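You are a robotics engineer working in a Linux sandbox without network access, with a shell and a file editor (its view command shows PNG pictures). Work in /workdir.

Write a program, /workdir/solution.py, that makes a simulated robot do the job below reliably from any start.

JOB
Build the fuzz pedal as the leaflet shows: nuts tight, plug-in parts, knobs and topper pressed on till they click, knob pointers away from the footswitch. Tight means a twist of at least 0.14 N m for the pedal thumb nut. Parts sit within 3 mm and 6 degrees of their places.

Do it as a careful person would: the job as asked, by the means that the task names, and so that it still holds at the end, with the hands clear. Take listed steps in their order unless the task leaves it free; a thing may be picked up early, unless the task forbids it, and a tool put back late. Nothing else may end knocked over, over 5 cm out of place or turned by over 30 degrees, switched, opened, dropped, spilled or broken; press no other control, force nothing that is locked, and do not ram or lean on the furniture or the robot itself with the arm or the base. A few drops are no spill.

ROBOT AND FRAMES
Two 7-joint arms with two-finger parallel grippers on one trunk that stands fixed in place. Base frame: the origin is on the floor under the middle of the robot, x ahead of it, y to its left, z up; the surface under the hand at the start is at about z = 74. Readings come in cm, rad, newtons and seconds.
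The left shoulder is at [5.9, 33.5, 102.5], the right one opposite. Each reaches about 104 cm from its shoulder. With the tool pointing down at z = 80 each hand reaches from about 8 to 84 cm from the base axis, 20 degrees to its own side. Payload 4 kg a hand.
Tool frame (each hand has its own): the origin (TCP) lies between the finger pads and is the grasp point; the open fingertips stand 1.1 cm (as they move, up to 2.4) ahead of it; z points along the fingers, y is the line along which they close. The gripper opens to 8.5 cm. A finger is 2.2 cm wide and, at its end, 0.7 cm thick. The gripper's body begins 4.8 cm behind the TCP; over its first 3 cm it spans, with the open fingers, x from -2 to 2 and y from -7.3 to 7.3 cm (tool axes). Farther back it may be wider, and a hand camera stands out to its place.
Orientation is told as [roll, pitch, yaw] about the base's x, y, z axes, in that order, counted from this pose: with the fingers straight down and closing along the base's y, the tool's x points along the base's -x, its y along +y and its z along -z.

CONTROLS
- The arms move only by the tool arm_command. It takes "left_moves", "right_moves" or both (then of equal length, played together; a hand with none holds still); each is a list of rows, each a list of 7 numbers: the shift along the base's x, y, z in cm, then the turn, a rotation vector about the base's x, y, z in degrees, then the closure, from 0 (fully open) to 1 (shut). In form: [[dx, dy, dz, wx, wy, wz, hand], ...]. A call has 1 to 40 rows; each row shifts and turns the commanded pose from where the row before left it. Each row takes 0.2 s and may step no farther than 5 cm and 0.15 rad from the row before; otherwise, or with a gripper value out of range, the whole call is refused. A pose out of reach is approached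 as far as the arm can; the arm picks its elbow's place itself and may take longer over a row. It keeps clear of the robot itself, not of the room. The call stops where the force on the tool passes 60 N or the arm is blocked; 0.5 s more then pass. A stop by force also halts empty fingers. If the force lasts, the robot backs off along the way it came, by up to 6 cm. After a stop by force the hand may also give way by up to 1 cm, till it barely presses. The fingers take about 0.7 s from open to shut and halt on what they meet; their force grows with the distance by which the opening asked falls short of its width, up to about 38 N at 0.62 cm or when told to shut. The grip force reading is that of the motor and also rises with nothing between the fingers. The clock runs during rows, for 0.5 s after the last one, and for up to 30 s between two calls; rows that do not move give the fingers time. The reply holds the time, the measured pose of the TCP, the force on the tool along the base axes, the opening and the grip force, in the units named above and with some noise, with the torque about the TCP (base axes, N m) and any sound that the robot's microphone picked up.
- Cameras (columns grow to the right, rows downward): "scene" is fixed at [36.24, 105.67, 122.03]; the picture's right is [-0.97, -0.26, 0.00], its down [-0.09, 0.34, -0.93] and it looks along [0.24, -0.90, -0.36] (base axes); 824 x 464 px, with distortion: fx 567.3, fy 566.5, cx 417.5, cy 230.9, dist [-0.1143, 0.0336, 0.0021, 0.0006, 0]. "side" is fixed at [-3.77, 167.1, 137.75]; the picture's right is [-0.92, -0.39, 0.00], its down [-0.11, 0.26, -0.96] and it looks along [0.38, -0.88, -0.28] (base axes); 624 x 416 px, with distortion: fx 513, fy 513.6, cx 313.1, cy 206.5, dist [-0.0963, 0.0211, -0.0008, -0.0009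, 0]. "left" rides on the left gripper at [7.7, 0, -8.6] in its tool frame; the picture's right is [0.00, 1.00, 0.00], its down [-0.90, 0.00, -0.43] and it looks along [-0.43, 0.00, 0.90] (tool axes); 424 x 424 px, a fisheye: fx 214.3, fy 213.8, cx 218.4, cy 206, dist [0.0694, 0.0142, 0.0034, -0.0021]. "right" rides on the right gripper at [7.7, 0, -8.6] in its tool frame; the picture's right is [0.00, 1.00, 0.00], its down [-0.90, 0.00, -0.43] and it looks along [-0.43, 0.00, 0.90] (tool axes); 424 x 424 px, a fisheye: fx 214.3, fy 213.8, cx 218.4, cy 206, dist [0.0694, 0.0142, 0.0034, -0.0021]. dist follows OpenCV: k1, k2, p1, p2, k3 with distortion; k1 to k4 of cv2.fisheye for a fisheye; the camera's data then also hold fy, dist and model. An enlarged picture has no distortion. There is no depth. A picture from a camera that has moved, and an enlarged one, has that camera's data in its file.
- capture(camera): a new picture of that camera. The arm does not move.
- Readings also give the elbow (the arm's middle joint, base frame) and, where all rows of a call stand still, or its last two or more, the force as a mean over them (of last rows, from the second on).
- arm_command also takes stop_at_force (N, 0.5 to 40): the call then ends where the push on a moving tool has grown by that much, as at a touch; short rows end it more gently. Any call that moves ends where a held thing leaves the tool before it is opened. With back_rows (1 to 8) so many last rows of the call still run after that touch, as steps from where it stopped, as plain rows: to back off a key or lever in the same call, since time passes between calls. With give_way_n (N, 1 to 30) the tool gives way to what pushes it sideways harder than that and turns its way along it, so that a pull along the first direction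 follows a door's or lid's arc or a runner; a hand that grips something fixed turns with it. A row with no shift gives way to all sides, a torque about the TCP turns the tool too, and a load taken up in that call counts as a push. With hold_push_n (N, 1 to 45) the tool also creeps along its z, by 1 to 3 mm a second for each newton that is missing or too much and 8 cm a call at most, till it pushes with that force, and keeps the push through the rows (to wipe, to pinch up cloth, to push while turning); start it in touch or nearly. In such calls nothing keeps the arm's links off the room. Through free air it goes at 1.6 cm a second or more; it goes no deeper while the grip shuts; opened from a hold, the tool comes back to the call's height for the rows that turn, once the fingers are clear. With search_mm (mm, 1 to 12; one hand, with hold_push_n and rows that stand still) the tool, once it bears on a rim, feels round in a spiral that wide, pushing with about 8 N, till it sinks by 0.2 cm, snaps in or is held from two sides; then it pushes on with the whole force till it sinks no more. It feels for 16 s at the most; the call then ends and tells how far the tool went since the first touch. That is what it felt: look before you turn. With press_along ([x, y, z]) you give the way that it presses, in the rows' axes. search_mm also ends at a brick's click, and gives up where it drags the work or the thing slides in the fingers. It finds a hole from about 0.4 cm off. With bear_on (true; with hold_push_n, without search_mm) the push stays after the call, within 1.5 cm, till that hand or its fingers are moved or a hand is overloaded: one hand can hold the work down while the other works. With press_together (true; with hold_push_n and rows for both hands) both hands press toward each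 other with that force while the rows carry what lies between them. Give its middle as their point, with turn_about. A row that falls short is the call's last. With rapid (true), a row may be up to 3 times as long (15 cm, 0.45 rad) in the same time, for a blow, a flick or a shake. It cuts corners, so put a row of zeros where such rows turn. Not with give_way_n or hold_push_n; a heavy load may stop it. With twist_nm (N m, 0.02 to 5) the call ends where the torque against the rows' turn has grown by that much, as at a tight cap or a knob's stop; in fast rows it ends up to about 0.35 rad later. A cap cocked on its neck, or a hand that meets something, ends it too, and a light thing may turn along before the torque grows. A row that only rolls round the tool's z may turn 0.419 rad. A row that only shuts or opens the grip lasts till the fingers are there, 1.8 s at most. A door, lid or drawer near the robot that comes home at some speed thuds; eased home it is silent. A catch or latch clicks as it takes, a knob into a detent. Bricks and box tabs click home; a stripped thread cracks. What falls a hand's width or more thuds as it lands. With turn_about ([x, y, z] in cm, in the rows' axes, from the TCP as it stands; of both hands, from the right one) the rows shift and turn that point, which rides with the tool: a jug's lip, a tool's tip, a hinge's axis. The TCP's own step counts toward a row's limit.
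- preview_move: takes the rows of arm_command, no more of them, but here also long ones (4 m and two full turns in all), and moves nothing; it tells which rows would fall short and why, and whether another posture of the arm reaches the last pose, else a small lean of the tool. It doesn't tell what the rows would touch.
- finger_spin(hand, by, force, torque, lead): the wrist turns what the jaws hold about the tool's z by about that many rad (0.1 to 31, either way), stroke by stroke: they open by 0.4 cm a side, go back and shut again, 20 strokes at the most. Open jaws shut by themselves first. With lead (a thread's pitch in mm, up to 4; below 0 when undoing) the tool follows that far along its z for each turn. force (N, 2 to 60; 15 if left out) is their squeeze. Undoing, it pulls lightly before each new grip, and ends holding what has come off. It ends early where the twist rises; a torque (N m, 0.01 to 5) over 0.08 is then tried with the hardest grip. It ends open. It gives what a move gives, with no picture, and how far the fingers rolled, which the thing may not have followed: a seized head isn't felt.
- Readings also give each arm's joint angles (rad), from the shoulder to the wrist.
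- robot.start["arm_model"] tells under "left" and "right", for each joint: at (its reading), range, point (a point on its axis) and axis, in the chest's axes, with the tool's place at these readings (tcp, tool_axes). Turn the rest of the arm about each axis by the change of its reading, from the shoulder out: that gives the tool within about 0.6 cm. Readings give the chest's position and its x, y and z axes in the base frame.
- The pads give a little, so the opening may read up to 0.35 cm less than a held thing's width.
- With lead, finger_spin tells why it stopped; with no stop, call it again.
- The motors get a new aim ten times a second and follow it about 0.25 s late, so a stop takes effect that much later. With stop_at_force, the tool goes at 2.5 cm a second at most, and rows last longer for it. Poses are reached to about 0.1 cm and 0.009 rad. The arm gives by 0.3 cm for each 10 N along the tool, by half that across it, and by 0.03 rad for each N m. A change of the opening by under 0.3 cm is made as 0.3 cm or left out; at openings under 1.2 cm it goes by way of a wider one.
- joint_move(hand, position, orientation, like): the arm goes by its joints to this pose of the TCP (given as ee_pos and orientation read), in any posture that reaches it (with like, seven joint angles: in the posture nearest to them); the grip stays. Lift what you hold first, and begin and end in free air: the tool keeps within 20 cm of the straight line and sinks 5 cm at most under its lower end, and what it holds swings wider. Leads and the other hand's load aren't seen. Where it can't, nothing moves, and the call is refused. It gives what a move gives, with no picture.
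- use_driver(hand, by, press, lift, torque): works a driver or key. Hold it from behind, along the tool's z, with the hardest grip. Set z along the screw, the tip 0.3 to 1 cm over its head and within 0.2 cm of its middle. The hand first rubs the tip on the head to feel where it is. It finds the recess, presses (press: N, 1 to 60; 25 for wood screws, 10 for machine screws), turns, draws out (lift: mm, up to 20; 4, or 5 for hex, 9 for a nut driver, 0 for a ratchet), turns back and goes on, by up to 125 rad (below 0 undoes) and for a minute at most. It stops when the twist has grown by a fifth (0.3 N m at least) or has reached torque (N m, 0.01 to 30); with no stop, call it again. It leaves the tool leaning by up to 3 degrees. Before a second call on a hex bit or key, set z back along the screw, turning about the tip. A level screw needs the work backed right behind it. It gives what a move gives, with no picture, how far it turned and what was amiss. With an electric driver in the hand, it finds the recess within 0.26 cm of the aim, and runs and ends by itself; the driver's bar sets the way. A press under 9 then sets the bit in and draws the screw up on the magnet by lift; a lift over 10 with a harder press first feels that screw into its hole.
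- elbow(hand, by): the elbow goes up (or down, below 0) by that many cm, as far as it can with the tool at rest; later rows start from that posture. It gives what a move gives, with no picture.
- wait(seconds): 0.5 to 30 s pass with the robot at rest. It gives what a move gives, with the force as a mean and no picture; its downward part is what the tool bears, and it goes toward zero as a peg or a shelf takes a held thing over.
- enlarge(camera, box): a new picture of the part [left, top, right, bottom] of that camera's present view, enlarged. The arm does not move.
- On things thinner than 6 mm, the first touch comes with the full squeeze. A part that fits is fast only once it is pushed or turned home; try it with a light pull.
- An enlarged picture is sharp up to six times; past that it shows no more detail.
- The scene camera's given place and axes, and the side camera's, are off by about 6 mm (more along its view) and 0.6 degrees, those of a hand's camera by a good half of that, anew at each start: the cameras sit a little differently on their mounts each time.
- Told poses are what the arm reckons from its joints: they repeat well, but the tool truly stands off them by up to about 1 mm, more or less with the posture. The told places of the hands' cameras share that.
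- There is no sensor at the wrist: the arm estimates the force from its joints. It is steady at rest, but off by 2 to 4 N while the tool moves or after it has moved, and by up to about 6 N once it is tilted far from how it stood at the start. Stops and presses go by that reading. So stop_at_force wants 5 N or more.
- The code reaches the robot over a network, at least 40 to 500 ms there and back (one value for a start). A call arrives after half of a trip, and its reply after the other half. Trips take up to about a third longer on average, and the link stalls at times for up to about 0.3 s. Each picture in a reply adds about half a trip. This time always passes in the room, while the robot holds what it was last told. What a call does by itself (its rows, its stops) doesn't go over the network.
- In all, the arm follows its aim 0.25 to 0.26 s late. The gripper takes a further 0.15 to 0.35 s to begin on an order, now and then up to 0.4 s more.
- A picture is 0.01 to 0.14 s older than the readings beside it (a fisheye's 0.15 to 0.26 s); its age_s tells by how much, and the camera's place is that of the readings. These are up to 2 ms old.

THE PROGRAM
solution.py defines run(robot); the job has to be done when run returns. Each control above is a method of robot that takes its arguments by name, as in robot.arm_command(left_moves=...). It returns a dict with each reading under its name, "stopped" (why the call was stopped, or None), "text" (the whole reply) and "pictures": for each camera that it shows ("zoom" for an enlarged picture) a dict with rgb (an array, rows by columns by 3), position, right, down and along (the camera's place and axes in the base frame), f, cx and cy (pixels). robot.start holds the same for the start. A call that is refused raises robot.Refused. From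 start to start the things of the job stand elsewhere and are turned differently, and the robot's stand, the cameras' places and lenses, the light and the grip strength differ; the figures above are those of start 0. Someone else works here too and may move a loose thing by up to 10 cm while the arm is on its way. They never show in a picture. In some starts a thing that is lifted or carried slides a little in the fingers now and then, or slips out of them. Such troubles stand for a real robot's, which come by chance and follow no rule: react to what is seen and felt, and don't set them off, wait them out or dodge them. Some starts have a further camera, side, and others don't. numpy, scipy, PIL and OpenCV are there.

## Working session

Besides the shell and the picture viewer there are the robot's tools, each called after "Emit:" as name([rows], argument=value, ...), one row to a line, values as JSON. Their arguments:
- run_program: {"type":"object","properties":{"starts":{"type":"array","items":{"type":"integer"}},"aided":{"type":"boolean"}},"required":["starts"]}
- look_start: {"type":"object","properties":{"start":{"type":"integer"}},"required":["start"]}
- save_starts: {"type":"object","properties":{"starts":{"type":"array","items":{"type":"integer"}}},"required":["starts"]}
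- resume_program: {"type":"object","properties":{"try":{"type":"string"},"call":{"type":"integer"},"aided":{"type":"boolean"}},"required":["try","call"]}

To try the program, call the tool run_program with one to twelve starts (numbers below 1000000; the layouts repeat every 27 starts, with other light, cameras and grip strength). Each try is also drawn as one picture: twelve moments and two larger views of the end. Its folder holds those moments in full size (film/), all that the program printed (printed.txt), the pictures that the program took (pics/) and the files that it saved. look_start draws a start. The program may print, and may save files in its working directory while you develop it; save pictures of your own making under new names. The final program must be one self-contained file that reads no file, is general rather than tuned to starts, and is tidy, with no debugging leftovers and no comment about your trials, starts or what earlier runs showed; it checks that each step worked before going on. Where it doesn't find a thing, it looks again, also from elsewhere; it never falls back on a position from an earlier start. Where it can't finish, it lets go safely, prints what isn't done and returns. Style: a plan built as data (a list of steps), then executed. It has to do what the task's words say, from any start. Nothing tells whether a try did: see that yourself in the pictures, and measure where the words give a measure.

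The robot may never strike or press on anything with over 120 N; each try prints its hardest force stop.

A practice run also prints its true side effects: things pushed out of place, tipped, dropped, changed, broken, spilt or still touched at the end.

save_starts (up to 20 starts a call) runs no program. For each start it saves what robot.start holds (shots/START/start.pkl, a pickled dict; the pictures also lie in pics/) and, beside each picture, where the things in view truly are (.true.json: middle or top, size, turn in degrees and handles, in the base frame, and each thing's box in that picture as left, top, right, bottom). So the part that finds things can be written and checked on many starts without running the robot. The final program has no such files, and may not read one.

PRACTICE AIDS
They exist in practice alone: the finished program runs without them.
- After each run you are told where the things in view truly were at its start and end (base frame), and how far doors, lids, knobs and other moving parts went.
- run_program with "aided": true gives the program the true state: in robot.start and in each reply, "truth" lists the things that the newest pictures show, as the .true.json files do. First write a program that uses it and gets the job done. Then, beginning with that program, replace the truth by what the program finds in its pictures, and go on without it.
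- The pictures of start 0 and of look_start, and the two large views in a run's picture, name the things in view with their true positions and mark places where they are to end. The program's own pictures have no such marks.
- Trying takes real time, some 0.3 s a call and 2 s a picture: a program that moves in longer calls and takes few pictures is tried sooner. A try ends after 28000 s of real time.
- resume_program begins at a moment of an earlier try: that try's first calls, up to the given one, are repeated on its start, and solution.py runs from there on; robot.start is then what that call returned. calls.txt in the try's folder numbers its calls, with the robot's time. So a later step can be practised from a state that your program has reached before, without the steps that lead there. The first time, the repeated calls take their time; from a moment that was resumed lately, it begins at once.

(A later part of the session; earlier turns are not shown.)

```bash
cd /workdir && cat src/p70_builder.py
```

```text
# ---------------------------------------------------------------------------- building the pedal

NUT_PITCH_MM, NUT_TORQUE = 0.8, 0.2
EASY_STRETCH = 71.3
ATTEMPTS = 8
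PUSHES, YIELD, ENTERED = (6, 9, 12, 16, 20, 24, 28, 33, 39, 45), 0.013, 0.12
OUTLINE = lattice(1, 0, 1) * [8.5, 6.75, 0]

# What shows the pedal's pose, by the last big part put on, and the tips that stand through the face plate.
SIGHTS = {kind: Shape(marks=kind.shape.drawn + posts, bulk=kind.shape.solid + posts, step=0.12)
          for kind, posts in ((BASE, []), (BOARD, BASE.shape.drawn[1:]), (FACE, []))}
TIPS = {kind: Shape([Cone(radius, FACE_TOP + 0.3, top - bevel, rims=(False, True))], [Ring(radius - bevel, top)], step=0.03)
        for kinds, radius, top, bevel in (([NUT], 0.215, POST_TOP, 0.085), (KNOBS, 0.3, 5.61, 0.1), ([TOPPER], 0.5, 5.88, 0.12))
        for kind in kinds}


@dataclass
class Step:
    """One line of the plan. seat is the part's place in the pedal, lead_in how far above it the two first meet."""
    action: str
    kind: Kind = None
    seat: tuple = (0, 0, 0)
    lead_in: float = 0.0

    def __str__(self):
        return f"{self.action} the {self.kind.name}" if self.kind else self.action.replace("_", " ")


class Builder(Handler):
    """Carries out the steps of a plan."""

    def __init__(self, rig):
        super().__init__(rig)
        self.pedal_home = None

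    def seat_of(self, step):
        return self.bench.pedal @ pose(step.seat)

    # Getting a part to its seat.

    def choose(self, step, seats, leaning, begun):
        """Of the parts of a kind the handiest one, its next move and whether that ends at the seat."""
        things = [thing for thing in self.bench.loose if thing.kind is step.kind]
        for thing in sorted(things, key=lambda thing: (thing is not begun, not thing.sure, gap(thing.pose, self.bench.pedal))):
            move, final = Planner(self.bench, thing).route(seats, leaning)
            if move:
                return thing, move, final
        self.bench.loose, self.last_seen = [thing for thing in self.bench.loose if thing not in things], None
        raise Trouble(f"there is no way to take hold of the {step.kind.name}" if things else f"no {step.kind.name} is to be seen")

    def fetch(self, step, leaning=in_good_view, spare=0.0):
        """Gets a part into a hand in such a way that it can go to its seat."""
        thing = None
        for _ in range(5):
            seats = seat_poses(step.kind, shifted(self.seat_of(step), spare * Z))
            thing, move, final = self.choose(step, seats, leaning, thing)
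            if final and step.kind in PLATES:
                self.hover(shifted(move.target, (step.lead_in - 2) * Z), move)
                self.sight_pedal(move.hand)
            self.pick_up(thing, move)
            if final:
                return move
            thing = self.set_down(move.hand, move.target)
        raise Trouble(f"the {step.kind.name} does not come to lie the right way")

    def sight_pedal(self, hand, place=None):
        """Measures the pedal's pose afresh from where the hand is, with a closer look at a place in it."""
        bench = self.bench
        host = [kind for kind, _ in bench.built if kind in SIGHTS][-1]
        views = [bench.picture(hand, at(bench.pedal, host.shape.skin), 0.8, [host, BASE])]
        if place is not None:
            views.append(bench.picture(hand, at(bench.pedal, place), 2.2, [host, BASE]))
        result = refit(views, SIGHTS[host], bench.pedal, (0.2, 0.4, 0.7), (0.5, 0.5, 0.1, 0.004, 0.004, 0.1))
        if result.score < 0.4:
            bench.astray = True
            raise Trouble("the pedal is no longer where it was")
        anchor = at(result.pose, POST_TOP * Z if place is None else place)
        bench.pedal = turned(result.pose, turn_between(result.pose[:3, 2], Z), anchor)
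        return views[-1]

    def sight_seat(self, hand, step, over):
        """The seat's pose, as seen with the part held just beside it."""
        back = -unit(flat(over[:3, 0]))
        mouth = np.add(step.seat, (step.lead_in + step.kind.shape.skin[:, 2].min()) * Z)
        hand.travel(shifted(over, 2.2 * back))
        views = [self.sight_pedal(hand, mouth)]
        if step.kind in TIPS:
            aside = max((back * 7, np.cross(Z, back) * 5, np.cross(back, Z) * 5), key=lambda way: -hand.strain(shifted(over, way)))
            hand.slide(shifted(over, aside), rest=3)
            views.append(self.bench.picture(hand, at(self.bench.pedal, mouth), 1.5, [FACE, BASE, BOARD]))
            views[0].screens = [screen for screen in views[0].screens if screen[0] is not BOARD.shape]
            foot = self.bench.pedal @ pose([*step.seat[:2], 0])
            result = refit(views, TIPS[step.kind], foot, (0.08, 0.15, 0.25), (0.15, 0.15, 0.2, 1e-4, 1e-4, 1e-4))
            if result.score > 0.4:
                return shifted(self.seat_of(step), result.pose[:3, 3] - foot[:3, 3])
        return self.seat_of(step)

    def line_up(self, step, move):
        """Brings the held part just over its seat; gives the tool's pose with the part seated."""
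        hand, load = move.hand, move.hand.load
        planned = nearest_alike(step.kind, self.seat_of(step), move.target)
        top = max(at(thing.pose, thing.kind.shape.skin)[:, 2].max() for thing in self.bench.in_pedal)
        rise = top + 1.0 - at(planned, step.kind.hull)[:, 2].min()
        over = shifted(planned @ inv(load.held), rise * Z)
        if hand.burdened:
            hand.travel(over)
        seat = self.seat_of(step) if hand.burdened else self.sight_seat(hand, step, over)
        self.look_at_load(hand)
        tool = nearest_alike(step.kind, seat, hand.pose @ load.held) @ inv(load.held)
        hand.slide(shifted(tool, rise * Z))
        if rise > step.lead_in + 2 and self.descend(hand, shifted(tool, (step.lead_in + 1.2) * Z), 8) > 0.4:
            raise Trouble(f"the {step.kind.name} met something on its way to its seat")
        self.steady(hand, shifted(tool, (step.lead_in + 0.4) * Z))
        return tool

    def wiggle(self, hand, radius, push=TOUCH):
        """Presses the held part down lightly while moving it about, so that it finds its way."""
        start, middle = hand.aim, (hand.aim @ hand.load.held)[:3, 3]
        poses = []
        for k in range(1, 17):
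            swing = min(1, k / 3, (16 - k) / 3)
            T = turned(start, swing * 0.4 * DEG * np.sin(0.53 * k) * Z, middle)
            poses.append(shifted(T, swing * radius * np.array([np.sin(1.31 * k), np.sin(0.83 * k), 0])))
        hand.follow(poses, hold_push_n=push, press_along=DOWNWARD)

    def work_in(self, hand, tool, enough, radii=(0.1, 0.15, 0.15, 0.2, 0.25, 0.2)):
        """Lowers the held part; tells whether the tool got within enough of the given pose."""
        for radius in radii:
            self.descend(hand, shifted(hand.aim, (tool[2, 3] - hand.aim[2, 3]) * Z))
            if hand.pose[2, 3] - tool[2, 3] > enough:
                self.wiggle(hand, radius)
            if not pinches(hand, hand.load.grip):
                raise Trouble(f"the {hand.load.kind.name} has left the fingers")
            if hand.pose[2, 3] - tool[2, 3] <= enough:
                return True
        return False

    @property
    def clicked(self):
        return self.rig.heard("snap", "click")

    def push_home(self, hand, touched=np.inf):
        """Pushes down ever harder till it clicks; tells whether the part went in below the level where it touched.

        Under a push the arm yields away from its shoulder, so it is drawn back by as much.
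        """
        start = hand.pose[:3, 3]
        for before, push in itertools.pairwise(PUSHES):
            if self.clicked:
                break
            if before > 15 and touched - hand.pose[2, 3] < ENTERED:
                return False
            back = YIELD * (push - before) * unit(flat(hand.shoulder - start)) + 0.7 * flat(start - hand.pose[:3, 3])
            hand.follow([shifted(hand.aim, back)], 4, hold_push_n=push, press_along=DOWNWARD)
        return True

    def push_with_fingertips(self, hand, step):
        """Presses on a part that stands in its seat but has not clicked."""
        top = at(self.seat_of(step), step.kind.shape.skin[:, 2].max() * Z)
        tools = []
        for tilt in np.arange(0, 31, 5) * DEG:
            axes = tool_axes(yaw_of(top - hand.shoulder), tilt)
            tools.append(pose(top - axes @ [-PAD_HALF * (tilt > 0), 0, tip_of(0)], axes))
        tool = min(tools, key=lambda T: max(hand.strain(T), 0.5))
        hand.set_opening(0, now=False)
        hand.travel(shifted(tool, HOVER * Z))
        self.steady(hand, shifted(tool, (step.lead_in + 0.6) * Z))
        self.descend(hand, shifted(hand.aim, -(step.lead_in + 0.8) * Z))
        self.push_home(hand)
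        hand.slide(shifted(hand.aim, 2.5 * Z), 0.9)
        hand.set_opening(3)
        if not self.clicked:
            raise Trouble(f"the {step.kind.name} does not click home")

    def check_seated(self, hand, step):
        """Notes a part that was let go as built in, if it sits in its seat."""
        self.look_at_seat(hand, step, 0.5)
        self.bench.built.append((step.kind, pose(step.seat)))

    def look_at_seat(self, hand, step, within):
        bench, shape, seat = self.bench, step.kind.shape, self.seat_of(step)
        hand.slide(shifted(hand.aim, 2.5 * Z), rest=3)
        view = bench.picture(hand, at(seat, shape.skin), 1.0, [BASE, BOARD] if step.kind in PLATES else [])
        result = refit([view], shape, seat, (0.15, 0.35), (0.3, 0.3, 0.1, 0.01, 0.01, 0.05))
        self.last_seen = seat[:3, 3]
        if result.points > 20 and (result.score < 0.3 or gap(result.pose, seat) > within):
            raise Trouble(f"the {step.kind.name} does not sit in its seat")

    # The actions of the plan.

    def get_ready(self, _step):
        for hand in self.rig.hands:
            hand.calibrate()

    def lay(self, step):
        """Lowers a part onto its posts or into its place and lets go."""
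        spare = 0.5 if step.kind is SPACER else 0.0
        move = self.fetch(step, spare=spare)
        tool = self.line_up(step, move)
        if not self.work_in(move.hand, shifted(tool, spare * Z), 0.4):
            raise Trouble(f"the {step.kind.name} does not go into its seat")
        if not spare:
            self.work_in(move.hand, shifted(tool, -0.1 * Z), 0.2, (0.1, 0.15))
        self.let_go(move.hand)
        self.check_seated(move.hand, step)

    def press(self, step):
        """Sets a part into its seat and presses till it clicks."""
        move = self.fetch(step)
        hand = move.hand
        tool = self.line_up(step, move)
        self.rig.sounds = ""
        self.descend(hand, tool)
        touched = hand.pose[2, 3]
        for radius in (0.1, 0.15, 0.2, 0.25, 0):
            if self.push_home(hand, touched) or not radius:
                break
            self.wiggle(hand, radius)
        if not self.clicked and touched - hand.pose[2, 3] < ENTERED:
            raise Trouble(f"the {step.kind.name} does not find its way in")
        self.let_go(hand)
        if not self.clicked:
            self.look_at_seat(hand, step, 0.9)
            self.push_with_fingertips(hand, step)
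        self.check_seated(hand, step)

    def screw(self, step):
        """Sets a nut on its post and spins it down till it is tight."""
        if self.stretch(self.seat_of(step)[:3, 3]) > EASY_STRETCH + 0.7:
            self.pedal_home = self.bench.pedal if self.pedal_home is None else self.pedal_home
            self.slide_pedal(self.berth(step))
        move = self.fetch(step, straight_down)
        hand = move.hand
        tool = self.line_up(step, move)
        if not self.work_in(hand, tool, step.lead_in - 0.22):
            raise Trouble("the nut does not go onto its post")
        hand.load, self.last_seen = None, self.seat_of(step)[:3, 3]
        for _ in range(4):
            text = self.rig.call("finger_spin", hand=hand.name, by=25, lead=NUT_PITCH_MM, torque=NUT_TORQUE)["text"]
            if "stopped" in text:
                break
        hand.aim = hand.pose
        short = hand.pose[2, 3] - tool[2, 3]
        self.let_go(hand)
        if "torque asked for" not in text or short > 0.45:
            raise Trouble("the nut did not come tight on the face plate")
        self.check_seated(hand, step)

    def slide_back(self, _step):
        if self.pedal_home is not None:
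            self.slide_pedal(self.pedal_home)

    # Bringing the posts within reach of an upright hand.

    def stretch(self, place):
        return min(hand.forearm(place + 5.5 * Z, -Z)[1] for hand in self.rig.hands)

    def track(self, T, margin):
        """The part of the bench that the pedal passes over on its way to the pose T."""
        corners = np.concatenate([at(S, OUTLINE) for S in [self.bench.pedal] + straight(self.bench.pedal, T, 5)])
        return cv2.dilate(paint(np.zeros(EXTENT, np.uint8), corners, 1), disc(margin)) > 0

    def berth(self, step):
        """A place on the mat where an upright hand reaches the step's post, and the other bare ones if it can."""
        bench, ranked = self.bench, []
        bare = [(*xy, step.seat[2]) for xy in POSTS if not any(k is NUT and np.allclose(T[:2, 3], xy) for k, T in bench.built)]
        for dx, dy, yaw in itertools.product(np.arange(-20, 1, 0.5), np.arange(-24, 25, 1.0), np.array([0, -12, 12, -25, 25]) * DEG):
            T = shifted(turned(bench.pedal, yaw * Z, bench.pedal[:3, 3]), [dx, dy, 0])
            if (abs(at(inv(bench.mat.pose) @ T, OUTLINE)[:, :2]) < MAT_HALF).all():
                beyond = [max(0.0, self.stretch(at(T, seat)) - EASY_STRETCH) for seat in [step.seat] + bare]
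                if beyond[0] < 0.6:
                    ranked.append((np.hypot(dx, dy) + 25 * abs(yaw) + sum(min(15 * b, 12) for b in beyond), T))
        fixed = bench.heights(bench.fixtures + [t for t in bench.loose if t.kind in PLATES]) > bench.mat.place[2] + 0.2
        best = (np.inf, None)
        for cost, T in sorted(ranked, key=lambda entry: entry[0]):
            if cost < best[0] and not (self.track(T, 0.35) & fixed).any():
                best = min(best, (cost + 3 * len(self.in_the_way(T)), T), key=lambda entry: entry[0])
        if best[1] is None:
            raise Trouble("there is no room to bring the pedal within reach")
        return best[1]

    def in_the_way(self, T):
        track = self.track(T, 0.6)
        return [thing for thing in self.bench.loose if track[cells(at(thing.pose, thing.kind.shape.skin))].any()]

    def slide_pedal(self, T):
        """Clears the way and slides the pedal over the mat by its handle."""
        bench = self.bench
        for thing in self.in_the_way(T):
            move, _ = Planner(bench, thing).route([], None, self.track(T, 4.5))
            if move is None:
                raise Trouble(f"the {thing.kind.name} is in the pedal's way")
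            self.pick_up(thing, move)
            self.set_down(move.hand, move.target)
        face = Thing(FACE, bench.pedal)
        planner = Planner(bench, face, [t for t in bench.things if t.kind is not FACE] + Planner.bulk_of(face))
        move = planner.transfer(planner.picks(face.pose), [T])
        if move is None:
            raise Trouble("no hand can slide the pedal by its handle")
        hand = move.hand
        self.hover(face.pose, move)
        self.sight_pedal(hand)
        face.pose = bench.pedal
        self.take_hold(face, move)
        held = inv(hand.pose) @ face.pose
        stopped = hand.slide(shifted(T, (face.pose[2, 3] - T[2, 3]) * Z) @ inv(held), 0.5, rest=2, stop_at_force=18)
        bench.pedal = level(shifted(hand.pose @ held, (face.pose[2, 3] - (hand.pose @ held)[2, 3]) * Z))
        self.let_go(hand)
        hand.follow([], 2)
        self.sight_pedal(hand)
        if stopped or np.linalg.norm(flat(bench.pedal[:3, 3] - T[:3, 3])) > 1:
            raise Trouble("the pedal did not slide all the way")

    # Going through the plan.

    def perform(self, step, wanted):
        """Does a step, beginning it again after a trouble; tells whether it is done."""
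        for _ in range(ATTEMPTS):
            try:
                self.free_hands()
                if step.kind:
                    self.restock(wanted)
                getattr(self, step.action)(step)
                return True
            except Trouble as trouble:
                print(f"Trying to {step}: {trouble}.")
        return False

    def withdraw(self):
        with suppress(Trouble):
            self.free_hands()
        for hand in sorted(self.rig.hands, key=lambda hand: hand.pose[2, 3]):
            with suppress(Trouble):
                hand.go_over(hand.home)


PLAN = [Step("get_ready"),
        *(Step("lay", SPACER, (*xy, 0.6), POST_TOP) for xy in POSTS),
        Step("lay", BOARD, lead_in=POST_TOP - 1.2),
        Step("press", MODULE, (*MODULE_SOCKET, 2.61), 0.5),
        *(Step("press", TRANSISTOR, (*xy, 2.56), 0.5) for xy in SOCKETS),
        Step("lay", BATTERY, (*CRADLE, 2.21), 0.6),
        Step("lay", FRAME, lead_in=1.4),
        Step("lay", FACE, lead_in=1.9),
        *(Step("screw", NUT, (*xy, FACE_TOP + 0.6), POST_TOP - FACE_TOP) for xy in POSTS[::-1]),
        Step("slide_back"),
        Step("press", TOPPER, (*FOOTSWITCH, 5.7), 0.8),
        *(Step("press", knob, (*xy, 5.5), 1.0) for knob, xy in zip(KNOBS, POTS))]


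def run(robot):
    builder = Builder(Rig(robot))
    for number, step in enumerate(PLAN):
        if not builder.perform(step, [later.kind for later in PLAN[number:]]):
            print("Not done: " + "; ".join(map(str, PLAN[number:])) + ".")
            break
    else:
        print("The pedal is built.")
    builder.withdraw()
```

```bash
cd /workdir && cat src/p60_handler.py
```

```text
# ---------------------------------------------------------------------------- handling parts

TOUCH = 6.0
DOWNWARD = [0, 0, -1]


@dataclass
class Load:
    """A part between the fingers: held is its pose in the tool's frame, origin where it was taken from."""
    kind: Kind
    grip: Grip
    held: np.ndarray
    origin: np.ndarray


def way_in(tool):
    """The direction from which the fingers come to a pose: upward, but square to the jaws."""
    jaw = tool[:3, 1]
    return unit(Z - jaw[2] * jaw)


def centred(held, grip):
    """A part's pose in the tool once the pads have squared it up between them."""
    jaw = held[:3, :3] @ grip.jaw
    held = turned(held, turn_between(jaw, np.sign(jaw[1]) * Y), at(held, grip.middle))
    return shifted(held, -at(held, grip.middle)[1] * Y)


def pinches(hand, grip):
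    return (0.5 if grip.rough else grip.width - min(0.45, 0.6 * grip.width)) < hand.opening < grip.width + 0.25


class Handler:
    """Picks parts up and sets them down."""

    def __init__(self, rig):
        self.rig, self.bench = rig, Bench(rig)
        self.last_seen = None

    def descend(self, hand, T, force=TOUCH):
        """Goes gently to a pose below and tells how far short of it the tool ends."""
        hand.slide(T, 0.5, stop_at_force=force)
        return float(hand.pose[2, 3] - T[2, 3])

    def sink(self, hand, T):
        """Goes gently straight down to the height of a pose."""
        return self.descend(hand, shifted(hand.aim, (T[2, 3] - hand.aim[2, 3]) * Z))

    def steady(self, hand, T, within=0.05, tries=3):
        """Comes down to a pose nearby, and does so again, allowing for the miss, till it is met well."""
        aim = T
        for _ in range(tries):
            hand.follow(straight(hand.aim, shifted(aim, 0.8 * Z), 1.5) + [shifted(aim, z * Z) for z in (0.8, 0.4, 0)], rest=2)
            miss = T[:3, 3] - hand.pose[:3, 3]
            if np.linalg.norm(flat(miss)) < within and abs(miss[2]) < 0.2:
                break
            aim = shifted(pose(hand.aim[:3, 3], T[:3, :3]), 0.8 * miss)

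    def confirm(self, hand, thing):
        """Checks from above that a part still lies where it was, and touches up its pose."""
        shape, big = thing.kind.shape, thing.kind in PLATES
        view = self.bench.picture(hand, at(thing.pose, shape.skin) if big else thing.place, 1.0 + shape.radius * (not big), [thing])
        slack = (1, 1, 0.5, 0.05, 0.05, 0.1) if big else (0.3, 0.3, 0.01, 0.005, 0.005, 0.1)
        result = refit([view], shape, thing.pose, (0.25, 0.5, 0.8) if big else (0.15, 0.35), slack)
        if result.points > 15:
            if result.score < (0.38 if big else 0.25) or colour_share([view], thing.kind, result.pose) < 0.15 * (not big):
                raise Trouble(f"the {thing.kind.name} is no longer where it was")
            thing.pose = nearest_alike(thing.kind, result.pose, thing.pose)

    def hover(self, T, move):
        """Brings the opened hand over a part in the pose T."""
        tool = T @ inv(move.held)
        move.hand.set_opening(move.opening, now=False)
        move.hand.travel(shifted(tool, HOVER * way_in(tool)))

    def take_hold(self, thing, move):
        hand, tool = move.hand, thing.pose @ inv(move.held)
        self.steady(hand, shifted(tool, 2.2 * way_in(tool)), 0.09, 2)
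        if self.descend(hand, shifted(hand.aim, -2.2 * way_in(tool))) > 0.3:
            raise Trouble(f"the fingers met something on their way to the {thing.kind.name}")
        hand.set_opening(0)
        if not pinches(hand, move.grip):
            raise Trouble(f"the fingers did not get the {thing.kind.name}")

    def pick_up(self, thing, move):
        hand = move.hand
        self.hover(thing.pose, move)
        self.bench.loose.remove(thing)
        self.last_seen = thing.place
        self.confirm(hand, thing)
        self.take_hold(thing, move)
        hand.load = Load(thing.kind, move.grip, centred(inv(hand.pose) @ thing.pose, move.grip), thing.pose)
        stopped = hand.slide(shifted(hand.aim, 2.5 * Z), 0.9)
        if stopped or not pinches(hand, move.grip):
            raise Trouble(f"the {thing.kind.name} did not come up: {stopped}")

    def look_at_load(self, hand):
        """Finds out from a picture how the part really sits between the fingers."""
        load = hand.load
        shape = load.kind.shape
        view = hand.look(at(hand.pose @ load.held, shape.skin), 0.7)
        view.camera, view.screens = hand.mount, [(gripper_shape(hand.opening), np.eye(4))]
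        slack = (1, 1, 1, 0.1, 0.1, 0.1) if hand.burdened else (0.2, 0.05, 0.2, 0.02, 0.1, 0.02)
        result = refit([view], shape, load.held, (0.25, 0.5, 0.8) if hand.burdened else (0.12, 0.25), slack)
        if not hand.burdened:
            unturned = refit([view], shape, load.held, (0.12, 0.25), (0.05, 0.02, 0.05, 0.002, 0.002, 0.002))
            result = unturned if unturned.score > result.score - 0.07 else result
        if result.score < 0.55:
            turns = np.arange(-30, 31, 3) * DEG / (3 if hand.burdened else 1)
            poses = [turned(load.held, a * Y, at(load.held, load.grip.middle)) for a in turns]
            start = scan([view], shape, poses, lattice(0.8, 0, 0.06)[:, [0, 2, 1]], 0.08)[0][1]
            result = max(result, refit([view], shape, start, (0.1, 0.3), slack), key=lambda each: each.score)
        if result.score < 0.35:
            raise Trouble(f"the {load.kind.name} is not to be seen between the fingers")
        load.held = nearest_alike(load.kind, result.pose, load.held)
        turn = pointer_of([view], load.held) if load.kind in KNOBS else None
        if turn is not None:
            load.held = load.held @ pose(axes=rot(turn * Z))

    def let_go(self, hand):
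        """Opens the fingers a little and lifts them clear."""
        hand.set_opening(min(max(hand.opening + 0.75, 1.25), FULL_OPENING))
        hand.load = None
        hand.slide(shifted(hand.aim, 2.5 * way_in(hand.aim)), 0.9)

    def set_down(self, hand, T):
        """Lays the held part down in the pose T and looks how it has come to rest."""
        kind = hand.load.kind
        hand.travel(shifted(T @ inv(hand.load.held), HOVER * Z))
        with suppress(Trouble):
            self.look_at_load(hand)
        tool = nearest_alike(kind, T, hand.pose @ hand.load.held) @ inv(hand.load.held)
        hand.slide(shifted(tool, 1.5 * Z))
        self.descend(hand, shifted(tool, -0.2 * Z))
        self.let_go(hand)
        self.last_seen = T[:3, 3]
        thing = Thing(kind, T) if kind in PLATES else self.bench.examine(T[:3, 3], [kind], hand)
        if thing is None:
            raise Trouble(f"the {kind.name} did not stay where it was set down")
        if kind in PLATES:
            self.bench.loose.append(thing)
        return thing

    def free_hands(self):
        """After a trouble: puts back what is still held, and lifts the hands."""
        for hand in self.rig.hands:
            with suppress(Trouble):
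                if hand.load and pinches(hand, hand.load.grip):
                    self.set_down(hand, shifted(hand.load.origin, 0.15 * Z))
            if hand.load:
                self.last_seen = (hand.pose @ hand.load.held)[:3, 3]
            if hand.load or hand.closure > 0.9:
                self.let_go(hand)
```

```bash
cd /workdir && cat src/p40_bench.py
```

```text
# ---------------------------------------------------------------------------- what is where

TABLE_GUESS = 74.0
NEAR_TILES = [(59, 42), (80, 42), (80, 21), (59, 21), (59, 0), (80, 0), (59, -42), (80, -42), (80, -21), (59, -21)]
WIDER_SEARCH = [([], 0.5), ([(98, -35)], 0.5), ([], 0.2), ([(80, -60), (59, -60), (98, 35), (80, 60), (59, 60)], 0.2), ([], 0.1)]
LIKELY, SURE = 0.48, 0.57


@dataclass(eq=False)
class Thing:
    """A part or fixture. aligned is false while a knob's pointer or the module's pins have not been seen."""
    kind: Kind
    pose: np.ndarray
    aligned: bool = True
    sure: bool = True

    @property
    def place(self):
        return self.pose[:3, 3]


@dataclass(eq=False)
class Spot:
    """A place in a survey picture that may hold a small part, with the share of each colour there."""
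    strength: float
    place: np.ndarray
    eye: np.ndarray
    colours: dict

    def promise(self, kinds):
        share = max(sum(self.colours[colour] for colour in kind.colours) if kind.colours else 1 for kind in kinds)
        return self.strength * min(1, 0.4 + 4 * share)


class Bench:
    """Keeps track of the parts, the pedal and whatever else is in the way, and looks for them."""

    def __init__(self, rig):
        self.rig = rig
        self.mat = Thing(MAT, pose([0, 0, TABLE_GUESS + MAT_THICKNESS]))
        self.pedal, self.built, self.astray = None, [(BASE, np.eye(4))], False
        self.loose, self.fixtures, self.tiles, self.examined = [], [], [], []
        self.clutter = np.zeros(EXTENT, np.float32)

    @property
    def in_pedal(self):
        return [] if self.pedal is None else [Thing(kind, self.pedal @ seat) for kind, seat in self.built]

    @property
    def things(self):
        return self.loose + self.fixtures + self.in_pedal

    @property
    def table(self):
        return self.mat.place[2] - MAT_THICKNESS

    def floor(self, place):
        """About how high a small part lies at a place: on the topmost plate there, else on the mat or the table."""
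        levels = [self.table + 0.8]
        for thing in self.things:
            if thing.kind in SLABS and (abs(at(inv(thing.pose), place)[:2]) < PLATES[thing.kind][0]).all():
                levels.append(thing.place[2] + SLABS[thing.kind])
        return max(levels)

    def heights(self, things):
        """A map of how high the given things, the mat and the clutter stand on the bench."""
        chart = np.full(EXTENT, self.table, np.float32)
        solids = [at(thing.pose, corners) for thing in things + [self.mat]
                  for corners in thing.kind.shape.corners + PRONGS.get(thing.kind, [])]
        for corners in sorted(solids, key=lambda points: points[:, 2].max()):
            paint(chart, corners, float(corners[:, 2].max()))
        return np.maximum(chart, self.clutter + np.float32(self.table))

    # Pictures.

    def nearer_hand(self, place):
        return min(self.rig.hands, key=lambda hand: np.linalg.norm(hand.shoulder - place))

    def picture(self, hand, points, margin, ignore=()):
        """An enlarged picture of some places that knows which things stand before them."""
        view, points = hand.look(points, margin), np.atleast_2d(points)
        probes = points if len(points) > 1 else points + lattice(margin, 0, margin / 3)
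        if hand.load:
            view.screens.append((hand.load.kind.shape, view.tool @ hand.load.held))
        for thing in self.things:
            back = inv(thing.pose)
            if thing not in ignore and thing.kind not in ignore and thing.kind is not RESTS:
                if thing.kind.shape.hides(at(back, probes), at(back, view.eye), 0).any():
                    view.screens.append((thing.kind.shape, thing.pose))
        return view

    def pictures(self, hand, points, margin, eyes, ignore=()):
        """Pictures from several sides; the eyes are counted outward, leftward and upward from the places."""
        middle = np.atleast_2d(points).mean(0)
        outward = rot(yaw_of(middle - hand.shoulder) * Z)
        views = []
        for eye in eyes:
            hand.travel(hand.viewpoint(middle, middle + outward @ eye))
            views.append(self.picture(hand, points, margin, ignore))
        return views

    # The whole bench.

    def photograph(self, middles):
        for middle in middles:
            place = np.array([*middle, self.mat.place[2] + 0.2])
            hand = self.rig.hands[0 if middle[1] >= 0 else 1]
            hand.travel(hand.viewpoint(place, place + [-2, 0, 32]))
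            self.tiles.append(Tile(hand.look(place + lattice(12.5, 0, 12.5)), middle, place[2]))

    def survey(self):
        """Looks over the bench and finds the mat, the pedal and the big parts."""
        self.tiles, self.examined = [], []
        self.photograph(NEAR_TILES)
        masks, first = colour_masks(mosaic(self.tiles)[0]), self.pedal is None
        if first:
            self.mat.pose, self.fixtures = find_mat(self.tiles, masks, self.mat.place[2]).pose, []
        about_mat = paint(np.zeros(EXTENT, np.uint8), at(self.mat.pose, lattice(1, 0, 1) * [19, 50, 0]), 1) > 0
        *covered, topmost = (kind for kind, _ in self.built if kind in PLATES)
        self.loose = [thing for thing in self.loose if thing.kind not in PLATES]
        for kind in PLATES:
            if kind not in covered and (first or kind is not HOLDER):
                T = self.find_big(kind, masks[kind.colours[0]] & about_mat, PLATES[BASE if kind is topmost else kind][1])
                if T is not None and kind is topmost:
                    self.pedal, self.astray = level(T) if first else nearest_alike(kind, level(T), self.pedal), False
                elif T is not None:
                    (self.fixtures if kind is HOLDER else self.loose).append(Thing(kind, T))
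                    if first and kind in (BOARD, FACE):
                        self.fixtures.append(Thing(RESTS, level(shifted(T, (self.mat.place[2] - T[2, 3]) * Z))))
        if self.astray or self.pedal is None:
            raise Trouble("the pedal is not to be seen")

    def find_big(self, kind, mask, height):
        """The pose of a big part of the mask's colour, or None; it is looked at closely unless it lies as usual."""
        cover, T = best_patch(mask, PLATES[kind][0], np.arange(-90, 90, 5) * DEG, kind is FRAME)
        T = shifted(T, (self.mat.place[2] + height) * Z)
        found = find_plate([tile.view for tile in self.tiles], kind, T)
        if found.score < 0.55 and cover > 0.2 and kind not in (BASE, HOLDER):
            middle = np.array([*T[:2, 3], self.mat.place[2] + 2])
            views = self.pictures(self.nearer_hand(middle), middle, 13, [(-3, 8, 30), (-3, -8, 30), (5, 0, 30)], list(PLATES))
            found = max(found, find_tipped_plate(views, kind, T, middle), key=lambda result: result.score)
        return found.pose if found.score > 0.4 else None

    def strangers(self):
        """The map of what is neither mat nor table nor a known thing."""
        rgb, source = mosaic(self.tiles)
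        masks = colour_masks(rgb)
        strange = (source >= 0) & ~(masks["wood"] | masks["gold"])
        for number, tile in enumerate(self.tiles):
            strange[tile.window] &= ~(tile.cover(self.things, 0.6) & (source[tile.window] == number))
        strange = paint(strange.astype(np.uint8), at(self.mat.pose, lattice(1, 0, 1) * [16.5, 38.5, 0]), 0)
        strange[:cells(self.mat.place - (MAT_HALF[0] + 2) * X)[0]] = 0
        return strange

    def map_clutter(self):
        """Takes whatever is strange to rise steeply from its rim."""
        strange = cv2.morphologyEx(self.strangers(), cv2.MORPH_OPEN, disc(0.15))
        strange = ndimage.binary_fill_holes(cv2.morphologyEx(strange, cv2.MORPH_CLOSE, disc(0.5))).astype(np.uint8)
        depth = cv2.distanceTransform(strange, cv2.DIST_L2, 3) * CELL
        self.clutter = np.where(strange, 0.8 + 2.5 * depth, 0).astype(np.float32)

    def spots(self, on_plates):
        """Places that may hold a small part; those on or beside other things, or off the table, count for less."""
        known = [fittings(t) if on_plates and t.kind in SLABS else t for t in self.things if t.kind is not RESTS or not on_plates]
        strange = ndimage.binary_fill_holes(cv2.dilate(self.strangers(), disc(0.4)))
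        pieces, _ = ndimage.label(strange)
        long = np.array([False] + [max(s.stop - s.start for s in box) * CELL > 7 for box in ndimage.find_objects(pieces)])[pieces]
        broad = long & (cv2.morphologyEx(strange.astype(np.uint8), cv2.MORPH_OPEN, disc(2.6)) > 0)
        found = []
        for tile in self.tiles:
            for strength, place in tile.spots(known):
                beyond = np.linalg.norm(place - tile.middle) - min(np.linalg.norm(place - t.middle) for t in self.tiles)
                on_mat = at(inv(self.mat.pose), place)[:2]
                corner, off_table = np.linalg.norm(abs(on_mat) - MAT_HALF) < 1.3, on_mat[0] < -MAT_HALF[0] - 4.5
                doubt = 4 if broad[cells(place)] or off_table else 1.6 if corner or long[cells(place)] else 1
                around = colour_masks(tile.view.sample(tile.view.pixels(place + lattice(0.6, 0, 0.1)), tile.view.rgb))
                found.append(Spot(strength / doubt / (1 + beyond / 15), place, tile.view.eye,
                                  {colour: mask.mean() for colour, mask in around.items()}))
        return found

    # Small parts.

    def examine(self, place, kinds=SMALL_KINDS, hand=None, height=None):
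        """Looks closely at a place from three sides and notes the small part that lies there, if any."""
        place = np.array([*place[:2], height or self.floor(place) + 0.5])
        eyes = [(-3, 7, 21), (-3, -7, 21), (6, 0, 21)]
        views = self.pictures(hand or self.nearer_hand(place), place, 2.8, eyes, ignore=SMALL_KINDS)
        fits = recognise(views, place, kinds)
        if not fits or fits[0][1].score < LIKELY or not self.has_room(fits[0][1].pose):
            return None
        kind, result = fits[0]
        thing = Thing(kind, self.at_rest(views, kind, result.pose), sure=result.score > SURE)
        if kind is MODULE:
            thing.aligned = hint_share(views, kind, thing.pose) > 0.55
        if kind in KNOBS:
            turn = pointer_of(views, thing.pose)
            thing.aligned = turn is not None and thing.pose[2, 2] > 0.95
            thing.pose = thing.pose @ pose(axes=rot((turn or 0) * Z))
        self.loose = [t for t in self.loose if t.kind in PLATES or gap(t.pose, thing.pose) > 0.9] + [thing]
        return thing

    def has_room(self, T):
        """Whether a loose part can be at a pose: not sunk into a plate, nor where a part is built in."""
        return T[2, 3] > self.floor(T[:3, 3]) - 0.5 and all(t.kind in PLATES or gap(t.pose, T) > 0.9 for t in self.in_pedal)

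    def at_rest(self, views, kind, T):
        """Sets a fitted part square on the mat or the table if it is nearly so."""
        upward = T[2, :3]
        axis = int(abs(upward).argmax())
        ideal = np.sign(upward[axis]) * np.eye(3)[axis]
        if kind.round and abs(upward[2]) < 0.7:
            ideal = unit(flat(upward))
        if angle(upward, ideal) > (8 if kind.round else 5) * DEG:
            return T
        square = T @ pose(axes=rot(turn_between(ideal, upward)))
        lowest = at(square, kind.shape.skin)[:, 2].min()
        supports = [z for z in (self.table, self.table + MAT_THICKNESS, self.floor(T[:3, 3])) if abs(z - lowest) < 0.3]
        square = shifted(square, (supports[0] - lowest if supports else 0) * Z)
        return fit(views, kind.shape, square, 0.1, (0.3, 0.3, 0.001, 0.0001, 0.0001, 0.1)).pose

    def lacking(self, wanted, kinds=SMALL_KINDS, surely=False):
        found = [thing.kind for thing in self.loose if thing.sure or not surely]
        return [kind for kind in kinds if wanted.count(kind) > found.count(kind)]

    def search(self, wanted, least, on_plates):
        """Examines the spots of at least the given promise till no wanted small part is lacking."""
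        spots, misses = self.spots(on_plates), 0
        while (lacking := self.lacking(wanted, surely=True)) and spots and misses < 8:
            spot = max(spots, key=lambda each: each.promise(lacking))
            if spot.promise(lacking) < least:
                break
            spots.remove(spot)
            explained = any(t.kind.shape.hides(at(inv(t.pose), [spot.place]), at(inv(t.pose), spot.eye), 0.4)[0] for t in self.loose)
            if not explained and all(np.linalg.norm(spot.place - other) > 1.5 for other in self.examined):
                found = None
                with suppress(OutOfReach):
                    found = self.examine(spot.place)
                if not found or np.linalg.norm(flat(found.place - spot.place)) > 0.5:
                    self.examined.append(spot.place)
                misses += not (found and found.sure)
        return not lacking

    def take_stock(self, wanted):
        """Finds the parts that are wanted, looking farther out if need be."""
        begun = self.pedal is not None
        self.survey()
        for middles, least in WIDER_SEARCH:
            self.photograph(middles)
            if self.search(wanted, least, on_plates=begun):
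                break
        self.map_clutter()


def fittings(thing):
    """What stands on a plate, and the plate's rim and holes."""
    (x, y), top = PLATES[thing.kind][0], SLABS[thing.kind]
    solids = [solid for solid in thing.kind.shape.solid if solid.skin(99)[:, 2].max() > top + 0.01]
    solids += [Cone(mark.radius, top - 0.1, top, mark.middle[:2]) for mark in thing.kind.shape.drawn if isinstance(mark, Ring)]
    solids += [Box((a * x, a * (x - 0.1)), (b * y, b * (y - 0.1)), (top - 0.1, top)) for a in (-1, 1) for b in (-1, 1)]
    return Thing(Kind("fittings", Shape(bulk=solids), ()), thing.pose)


def nearest_alike(kind, T, reference):
    """Of the poses in which a part looks the same as in T, the one turned least from the reference."""
    alike = [T] + [T @ pose(axes=rot(np.pi * axis)) for axis in kind.same]
    if kind.round and kind not in KNOBS:
        alike = [pose(A[:3, 3], rot(turn_between(reference[:3, 2], A[:3, 2])) @ reference[:3, :3]) for A in alike]
    return max(alike, key=lambda A: np.trace(A[:3, :3].T @ reference[:3, :3]))
```

```bash
cd /workdir && cat src/p50_grasps.py
```

```text
# ---------------------------------------------------------------------------- how to hold a part

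AZIMUTHS = np.arange(24) * 15 * DEG
TILTS = np.arange(-55, 56, 5) * DEG
STEEPEST = 58 * DEG
CLEARANCE = 0.08
HOVER = 4.0

# Where the middle of a grip may lie on the pad: across it, and inward from its tip.
ON_PAD = np.array(list(itertools.product(np.arange(-6, 7) * 0.15, np.arange(-4, 8) * 0.15)))

# For round parts: the width, and the stretch of the axis along which the pads touch.
BARRELS = {SPACER: (1.4, -0.6, 0.6), NUT: (2.07, -0.3, 0.6), TRANSISTOR: (0.95, -0.5, 0.57), TOPPER: (2.45, -0.6, 0.6),
           **{knob: (2.12, -0.9, 0.88) for knob in KNOBS}}


@dataclass(eq=False)
class Grip:
    """A way to pinch a part, in its own axes: the patch is where the pads may touch, around the middle."""
    middle: np.ndarray
    jaw: np.ndarray
    width: float
    patch: np.ndarray
    size: float
    cost: float = 0.0
    rough: bool = False


def flat_grip(middle, jaw, width, first, second, cost=0.0):
    """A grip on two flat faces that reach as far as the vectors first and second."""
    steps = np.linspace(-0.9, 0.9, 9)
    patch = np.array([a * first + b * second for a in steps for b in steps])
    size = 2.4 * np.sqrt(np.linalg.norm(first) * np.linalg.norm(second))
    return Grip(np.array(middle, float), jaw, width, patch, size, cost)


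def grips(kind, T):
    """The ways to pinch a part that lies in the pose T."""
    if kind.round:
        width, low, high = BARRELS[kind]
        line, upward = np.linspace(low - high, high - low, 21)[:, None] / 2 * Z, T[2, :3]
        if abs(upward[2]) > 0.995:
            jaws = [unit(flat(heading(azimuth) @ T[:3, :3])) for azimuth in AZIMUTHS[:12]]
        else:
            jaws = [rot(roll * DEG * Z) @ unit(np.cross(Z, upward)) for roll in (0, -15, 15, -30, 30)]
        found = [Grip((low + high) / 2 * Z, jaw, width, line, high - low) for jaw in jaws]
        ends = kind.hull[:, 2]
        return found + [flat_grip((ends.max() + ends.min()) / 2 * Z, Z, np.ptp(ends), 0.3 * width * X, 0.3 * width * Y, 1.0)]
    if kind is MODULE:
        return [flat_grip(0 * Z, Y, 2.2, 0.6 * X, 0.65 * Z), flat_grip(0 * Z, X, 1.2, 1.1 * Y, 0.65 * Z),
                flat_grip(-0.25 * Z, Z, 1.8, 0.8 * Y, 0.2 * X, 1.0)]
    if kind is BATTERY:
        return [flat_grip(0 * Z, Y, 4.8, 1.3 * X, 0.85 * Z), flat_grip(0 * Z, X, 2.6, 1.3 * Y, 0.85 * Z),
                flat_grip(0 * Z, Z, 1.7, 1.3 * Y, 1.3 * X)]
    if kind is BOARD:
        return [flat_grip((*FOOTSWITCH, BOARD_TOP + 0.9), Y, 1.8, 0.9 * X, 0.9 * Z)]
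    if kind is FRAME:
        return [flat_grip((x, y, 3.2), Y, 0.25, 1.0 * X, 0.8 * Z, abs(x) / 8) for x in (-4, -3, 0, 3, 4) for y in (-6.375, 6.375)]
    return [flat_grip((0.5, 0, FACE_TOP + 2.05), rot(roll * DEG * Y) @ X, 0.7, 0.9 * Y, rot(roll * DEG * Y) @ (0.8 * Z), abs(roll) / 40)
            for roll in (0, -10, 10, -20, 20, -30, 30)]


def rough_grips(kind, T):
    """Level pinches from all sides, for a part that is hemmed in; it turns as the fingers shut."""
    found, points = [], kind.hull
    for azimuth in AZIMUTHS[:12]:
        jaw, across = heading(azimuth) @ T[:3, :3], heading(azimuth + np.pi / 2) @ T[:3, :3]
        middle = jaw * ((points @ jaw).max() + (points @ jaw).min()) / 2
        found.append(flat_grip(middle, jaw, np.ptp(points @ jaw), 0.4 * across, 0.4 * T[2, :3], 3.0))
        found[-1].rough = True
    return found


def pad_places(width):
    return np.stack([ON_PAD[:, 0], 0 * ON_PAD[:, 0], tip_of(width) - ON_PAD[:, 1]], 1)


def looseness(grip, held_axes):
    """For each place on the pad, a cost for how little of the grip's patch the pad covers."""
    patch = grip.patch @ held_axes.T
    inside = np.minimum(PAD_HALF - 0.05 - abs(patch[:, 0] + ON_PAD[:, :1]), ON_PAD[:, 1:] - patch[:, 2])
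    shares = np.array([(inside > 0).mean(1), np.clip(inside / 0.3, 0, 1).mean(1)])
    touched, covered = grip.size * (shares if np.ptp(grip.patch[:, :2]) == 0 else np.sqrt(shares))
    cost = 8 * np.maximum(0, 1 - covered / min(grip.size, 2.4)) ** 2 + 0.5 * ON_PAD[:, 0] ** 2 + grip.cost
    return np.where(touched > 0.42, cost, np.inf)


@cache
def gripper_points(width, opening, shut_too):
    """Points on the fingers as they shut from opening to width, and points on the rest of the gripper."""
    boxes, reach = gripper_boxes(opening), tip_of(width) - tip_of(opening)
    tips = [boxes[k].skin(0.3) + reach * Z for k in (7, 8, 12, 13)] + [gripper_boxes(width)[k].skin(0.3) for k in (7, 12) if shut_too]
    rest = [box.skin(1.1 if box.ends[0, 2] > -14 else 2.5) for k, box in enumerate(boxes) if k not in (7, 8, 12, 13)]
    return np.concatenate(tips), np.concatenate(rest)


@dataclass
class Move:
    """A part's way from one pose to another in one grasp; held is its pose in the tool's frame."""
    cost: float
    hand: Hand
    grip: Grip
    held: np.ndarray
    opening: float
    target: np.ndarray


class Planner:
    """Chooses the hand, the grasp and, if one grasp will not do, a place to set the part down in between."""

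    def __init__(self, bench, thing, obstacles=None):
        self.bench, self.thing, self.kind = bench, thing, thing.kind
        if obstacles is None:
            obstacles = [t for t in bench.things if t is not thing] + (self.bulk_of(thing) if self.kind in PLATES else [])
        self.chart = bench.heights(obstacles)
        self.charts = [cv2.dilate(self.chart, disc(margin)).ravel() for margin in (0.1, 0.3, 0.8)]
        self.sites = {}

    @staticmethod
    def bulk_of(thing):
        """A big part as an obstacle to the fingers that take it; they may reach under the face plate's handle."""
        solids = [s for s in thing.kind.shape.solid if thing.kind is not FACE or not isinstance(s, Box) or s.ends[0, 2] < FACE_TOP]
        return [Thing(Kind("bulk", Shape(bulk=solids), ()), thing.pose)]

    def room(self, points, axes, origins, chart):
        """For each origin of the tool, how far the lowest of the points stays over a chart."""
        points = points @ axes.T
        points = points[points[:, 2] < self.bench.table + 14 - origins[:, 2].min()]
        if not len(points):
            return np.full(len(origins), 9.0)
        index = (np.round(points[:, :2] / CELL).astype(np.int32) @ [EXTENT[1], 1])[:, None] + np.ravel_multi_index(cells(origins), EXTENT)
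        return (points[:, 2:].astype(np.float32) - chart.take(index, mode="clip")).min(0) + origins[:, 2]

    def site(self, middle, axes, width, opening):
        """For each hand and place on the pad, the cost of having the tool there with the given axes."""
        key = (np.round(middle, 1).tobytes(), np.round(axes * 50).astype(int).tobytes(), width, opening)
        if key not in self.sites:
            self.sites[key] = None
            tool = pose(middle - axes @ [0, 0, tip_of(width)], axes)
            strains = np.array([max(hand.strain(shifted(tool, z * Z)) for z in (0, HOVER)) for hand in self.bench.rig.hands])
            if strains.min() < np.inf:
                origins = middle - pad_places(width) @ axes.T
                tips, rest = gripper_points(width, opening, self.kind not in PLATES)
                tight, wide = (self.room(tips, axes, origins, chart) for chart in self.charts[:2])
                body = np.repeat(self.room(rest, axes, origins[1::3], self.charts[2]), 3)
                cost = 1.5 * (wide < CLEARANCE) + 4 * np.maximum(0, 0.2 - tight) + np.maximum(0, 1.2 - body)
                cost = np.where((tight > CLEARANCE) & (body > 0.3), cost + (angle(axes[:, 2], -Z) / STEEPEST) ** 2, np.inf)
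                if cost.min() < np.inf:
                    self.sites[key] = 1.5 * strains[:, None] + cost
        return self.sites[key]

    def picks(self, T, ways=None):
        """The grasps of the part in the pose T: grip, the part's axes in the tool, opening, costs."""
        found = []
        for grip in ways or grips(self.kind, T):
            for sign, tilt in itertools.product((1, -1), TILTS):
                jaw = sign * T[:3, :3] @ grip.jaw
                ahead = unit(jaw[2] * jaw - Z)
                axes = np.stack([np.cross(jaw, ahead), jaw, ahead], 1) @ rot(-tilt * Y)
                if abs(jaw[2]) > 0.55 or -axes[2, 2] < np.cos(STEEPEST):
                    continue
                for spare, worry in ((1.0, 0.0), (0.6, 1.0)):
                    opening = max(grip.width + spare, 1.25)
                    costs = self.site(at(T, grip.middle), axes, grip.width, opening)
                    if costs is not None:
                        costs = costs + looseness(grip, axes.T @ T[:3, :3]) + worry + 3 * abs(jaw[2]) * (self.kind is not FACE)
                        if costs.min() < np.inf:
                            found.append((grip, axes.T @ T[:3, :3], opening, costs))
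        return sorted(found, key=lambda pick: pick[3].min())

    def transfer(self, picks, targets, leaning=None):
        """The cheapest move that takes one of the picks to one of the target poses, or None.

        leaning gives the cost of the tool's axes at the target.
        """
        best, turns = None, np.array([T[:3, :3] for T in targets])
        for grip, held_axes, opening, pick_costs in picks:
            if best and pick_costs.min() >= best.cost:
                break
            tools = turns @ held_axes.T
            for k in np.flatnonzero((-tools[:, 2, 2] > np.cos(STEEPEST)) & (abs(tools[:, 2, 1]) < 0.55)):
                extra = leaning(tools[k]) if leaning else 0.0
                if extra + pick_costs.min() >= (best.cost if best else np.inf):
                    continue
                costs = self.site(at(targets[k], grip.middle), tools[k], grip.width, max(grip.width + 0.6, 1.25))
                if costs is not None:
                    costs = costs + pick_costs + extra
                    hand, place = np.unravel_index(costs.argmin(), costs.shape)
                    if costs.min() < (best.cost if best else np.inf):
                        held = pose(pad_places(grip.width)[place] - held_axes @ grip.middle, held_axes)
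                        best = Move(float(costs.min()), self.bench.rig.hands[hand], grip, held, opening, targets[k])
        return best

    def free_spots(self, keep_out=None):
        """For each hand, the handiest place on the mat with room around it."""
        blocked = abs(self.chart - self.bench.mat.place[2]) > 0.1
        room = cv2.distanceTransform((~blocked).astype(np.uint8), cv2.DIST_L2, 3) * CELL
        if keep_out is not None:
            room[keep_out] = 0
        places = np.argwhere(room[::5, ::5] > self.kind.shape.radius + 1.2) * 5
        points = np.column_stack([places * CELL + CORNER, np.full(len(places), self.bench.mat.place[2])])
        spots = []
        for hand in self.bench.rig.hands if len(places) else []:
            distance = np.linalg.norm(flat(hand.shoulder) - points * [1, 1, 0], axis=1)
            worth = np.minimum(room[tuple(places.T)], 5.5) - 0.2 * abs(distance - 54) - 0.01 * np.linalg.norm(points - self.thing.place, axis=1)
            spots.append(points[worth.argmax()])
        return spots

    def resting(self, spot, upward):
        """The poses, one for each azimuth, of the part on a spot with the given direction of its own upward."""
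        axes = rot(turn_between(upward, Z))
        height = 0.15 - (self.kind.shape.skin @ axes.T)[:, 2].min()
        return [pose(spot + height * Z, rot(azimuth * Z) @ axes) for azimuth in AZIMUTHS]

    def sides(self, picks):
        """The directions in the part that may point up when it is set down."""
        if not self.kind.round:
            return [X, -X] if self.kind is MODULE else [Z, -Z]
        across = [unit(np.cross(grip.jaw, Z)) * s for grip, *_ in picks[:1] for s in (1, -1) if abs(grip.jaw[2]) < 0.5]
        across += [unit(flat(self.thing.pose[2, :3]))] * bool(abs(self.thing.pose[2, 2]) < 0.95)
        return across if self.kind is TRANSISTOR else [Z] + [-Z] * bool(self.kind.same) + across

    def route(self, seats, leaning, keep_out=None):
        """The next move toward one of the seats, and whether it ends there."""
        picks = self.picks(self.thing.pose)
        direct = self.transfer(picks, seats, leaning) if self.thing.aligned and seats else None
        if direct and direct.cost < 7 or self.kind in PLATES:
            return direct, True
        best, best_cost, spots = direct, direct.cost if direct else np.inf, self.free_spots(keep_out)
        for spot in spots:
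            for upward in self.sides(picks):
                for T in self.resting(spot, upward):
                    move = self.transfer(picks, [T])
                    if move and 3 + 0.6 * move.cost < best_cost:
                        cost = 2 + 0.6 * move.cost + self.onward(T, spot, seats, leaning)
                        if cost < best_cost:
                            best, best_cost = move, cost
        if best is None:
            picks = self.picks(self.thing.pose, rough_grips(self.kind, self.thing.pose))
            places = [T for spot in spots for T in self.resting(spot, self.thing.pose[2, :3])]
            return self.transfer(picks, places) if places else None, False
        return best, best is direct

    def onward(self, T, spot, seats, leaning):
        """Roughly what it costs to get the part from a pose between moves to its seat."""
        T = shifted(T, -0.15 * Z)
        upright = self.kind.round and abs(T[2, 2]) > 0.99
        if not seats or upright and (self.kind not in KNOBS or not self.thing.aligned):
            return 1.0 if upright else 3.0
        picks = self.picks(T, None if upright else grips(self.kind, T)[:1 if self.kind.round else 2])
        move = self.transfer(picks, seats, leaning) if self.kind not in KNOBS or upright else None
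        if move or upright:
            return move.cost if move else np.inf
        move = self.transfer(picks, self.resting(spot, Z)) if self.kind not in PRONGS else None
        return 4 + 0.6 * move.cost if move else np.inf


def seat_poses(kind, T):
    """The poses in which a part counts as being in the pose T."""
    alike = [T] + [T @ pose(axes=rot(np.pi * axis)) for axis in kind.same]
    if kind.round and kind not in KNOBS:
        alike = [pose(A[:3, 3], rot(azimuth * Z) @ np.diag([1, 1, 1] if A[2, 2] > 0 else [1, -1, -1])) for A in alike for azimuth in AZIMUTHS]
    return alike


def in_good_view(axes):
    """The cost of the tool's axes at a seat: the camera should look down on it."""
    return 2 * max(0.0, 0.25 - axes[2, 0]) + 10 * max(0.0, -0.2 - axes[2, 0])


def straight_down(axes):
    return 0.0 if -axes[2, 2] > 0.9995 else np.inf
```

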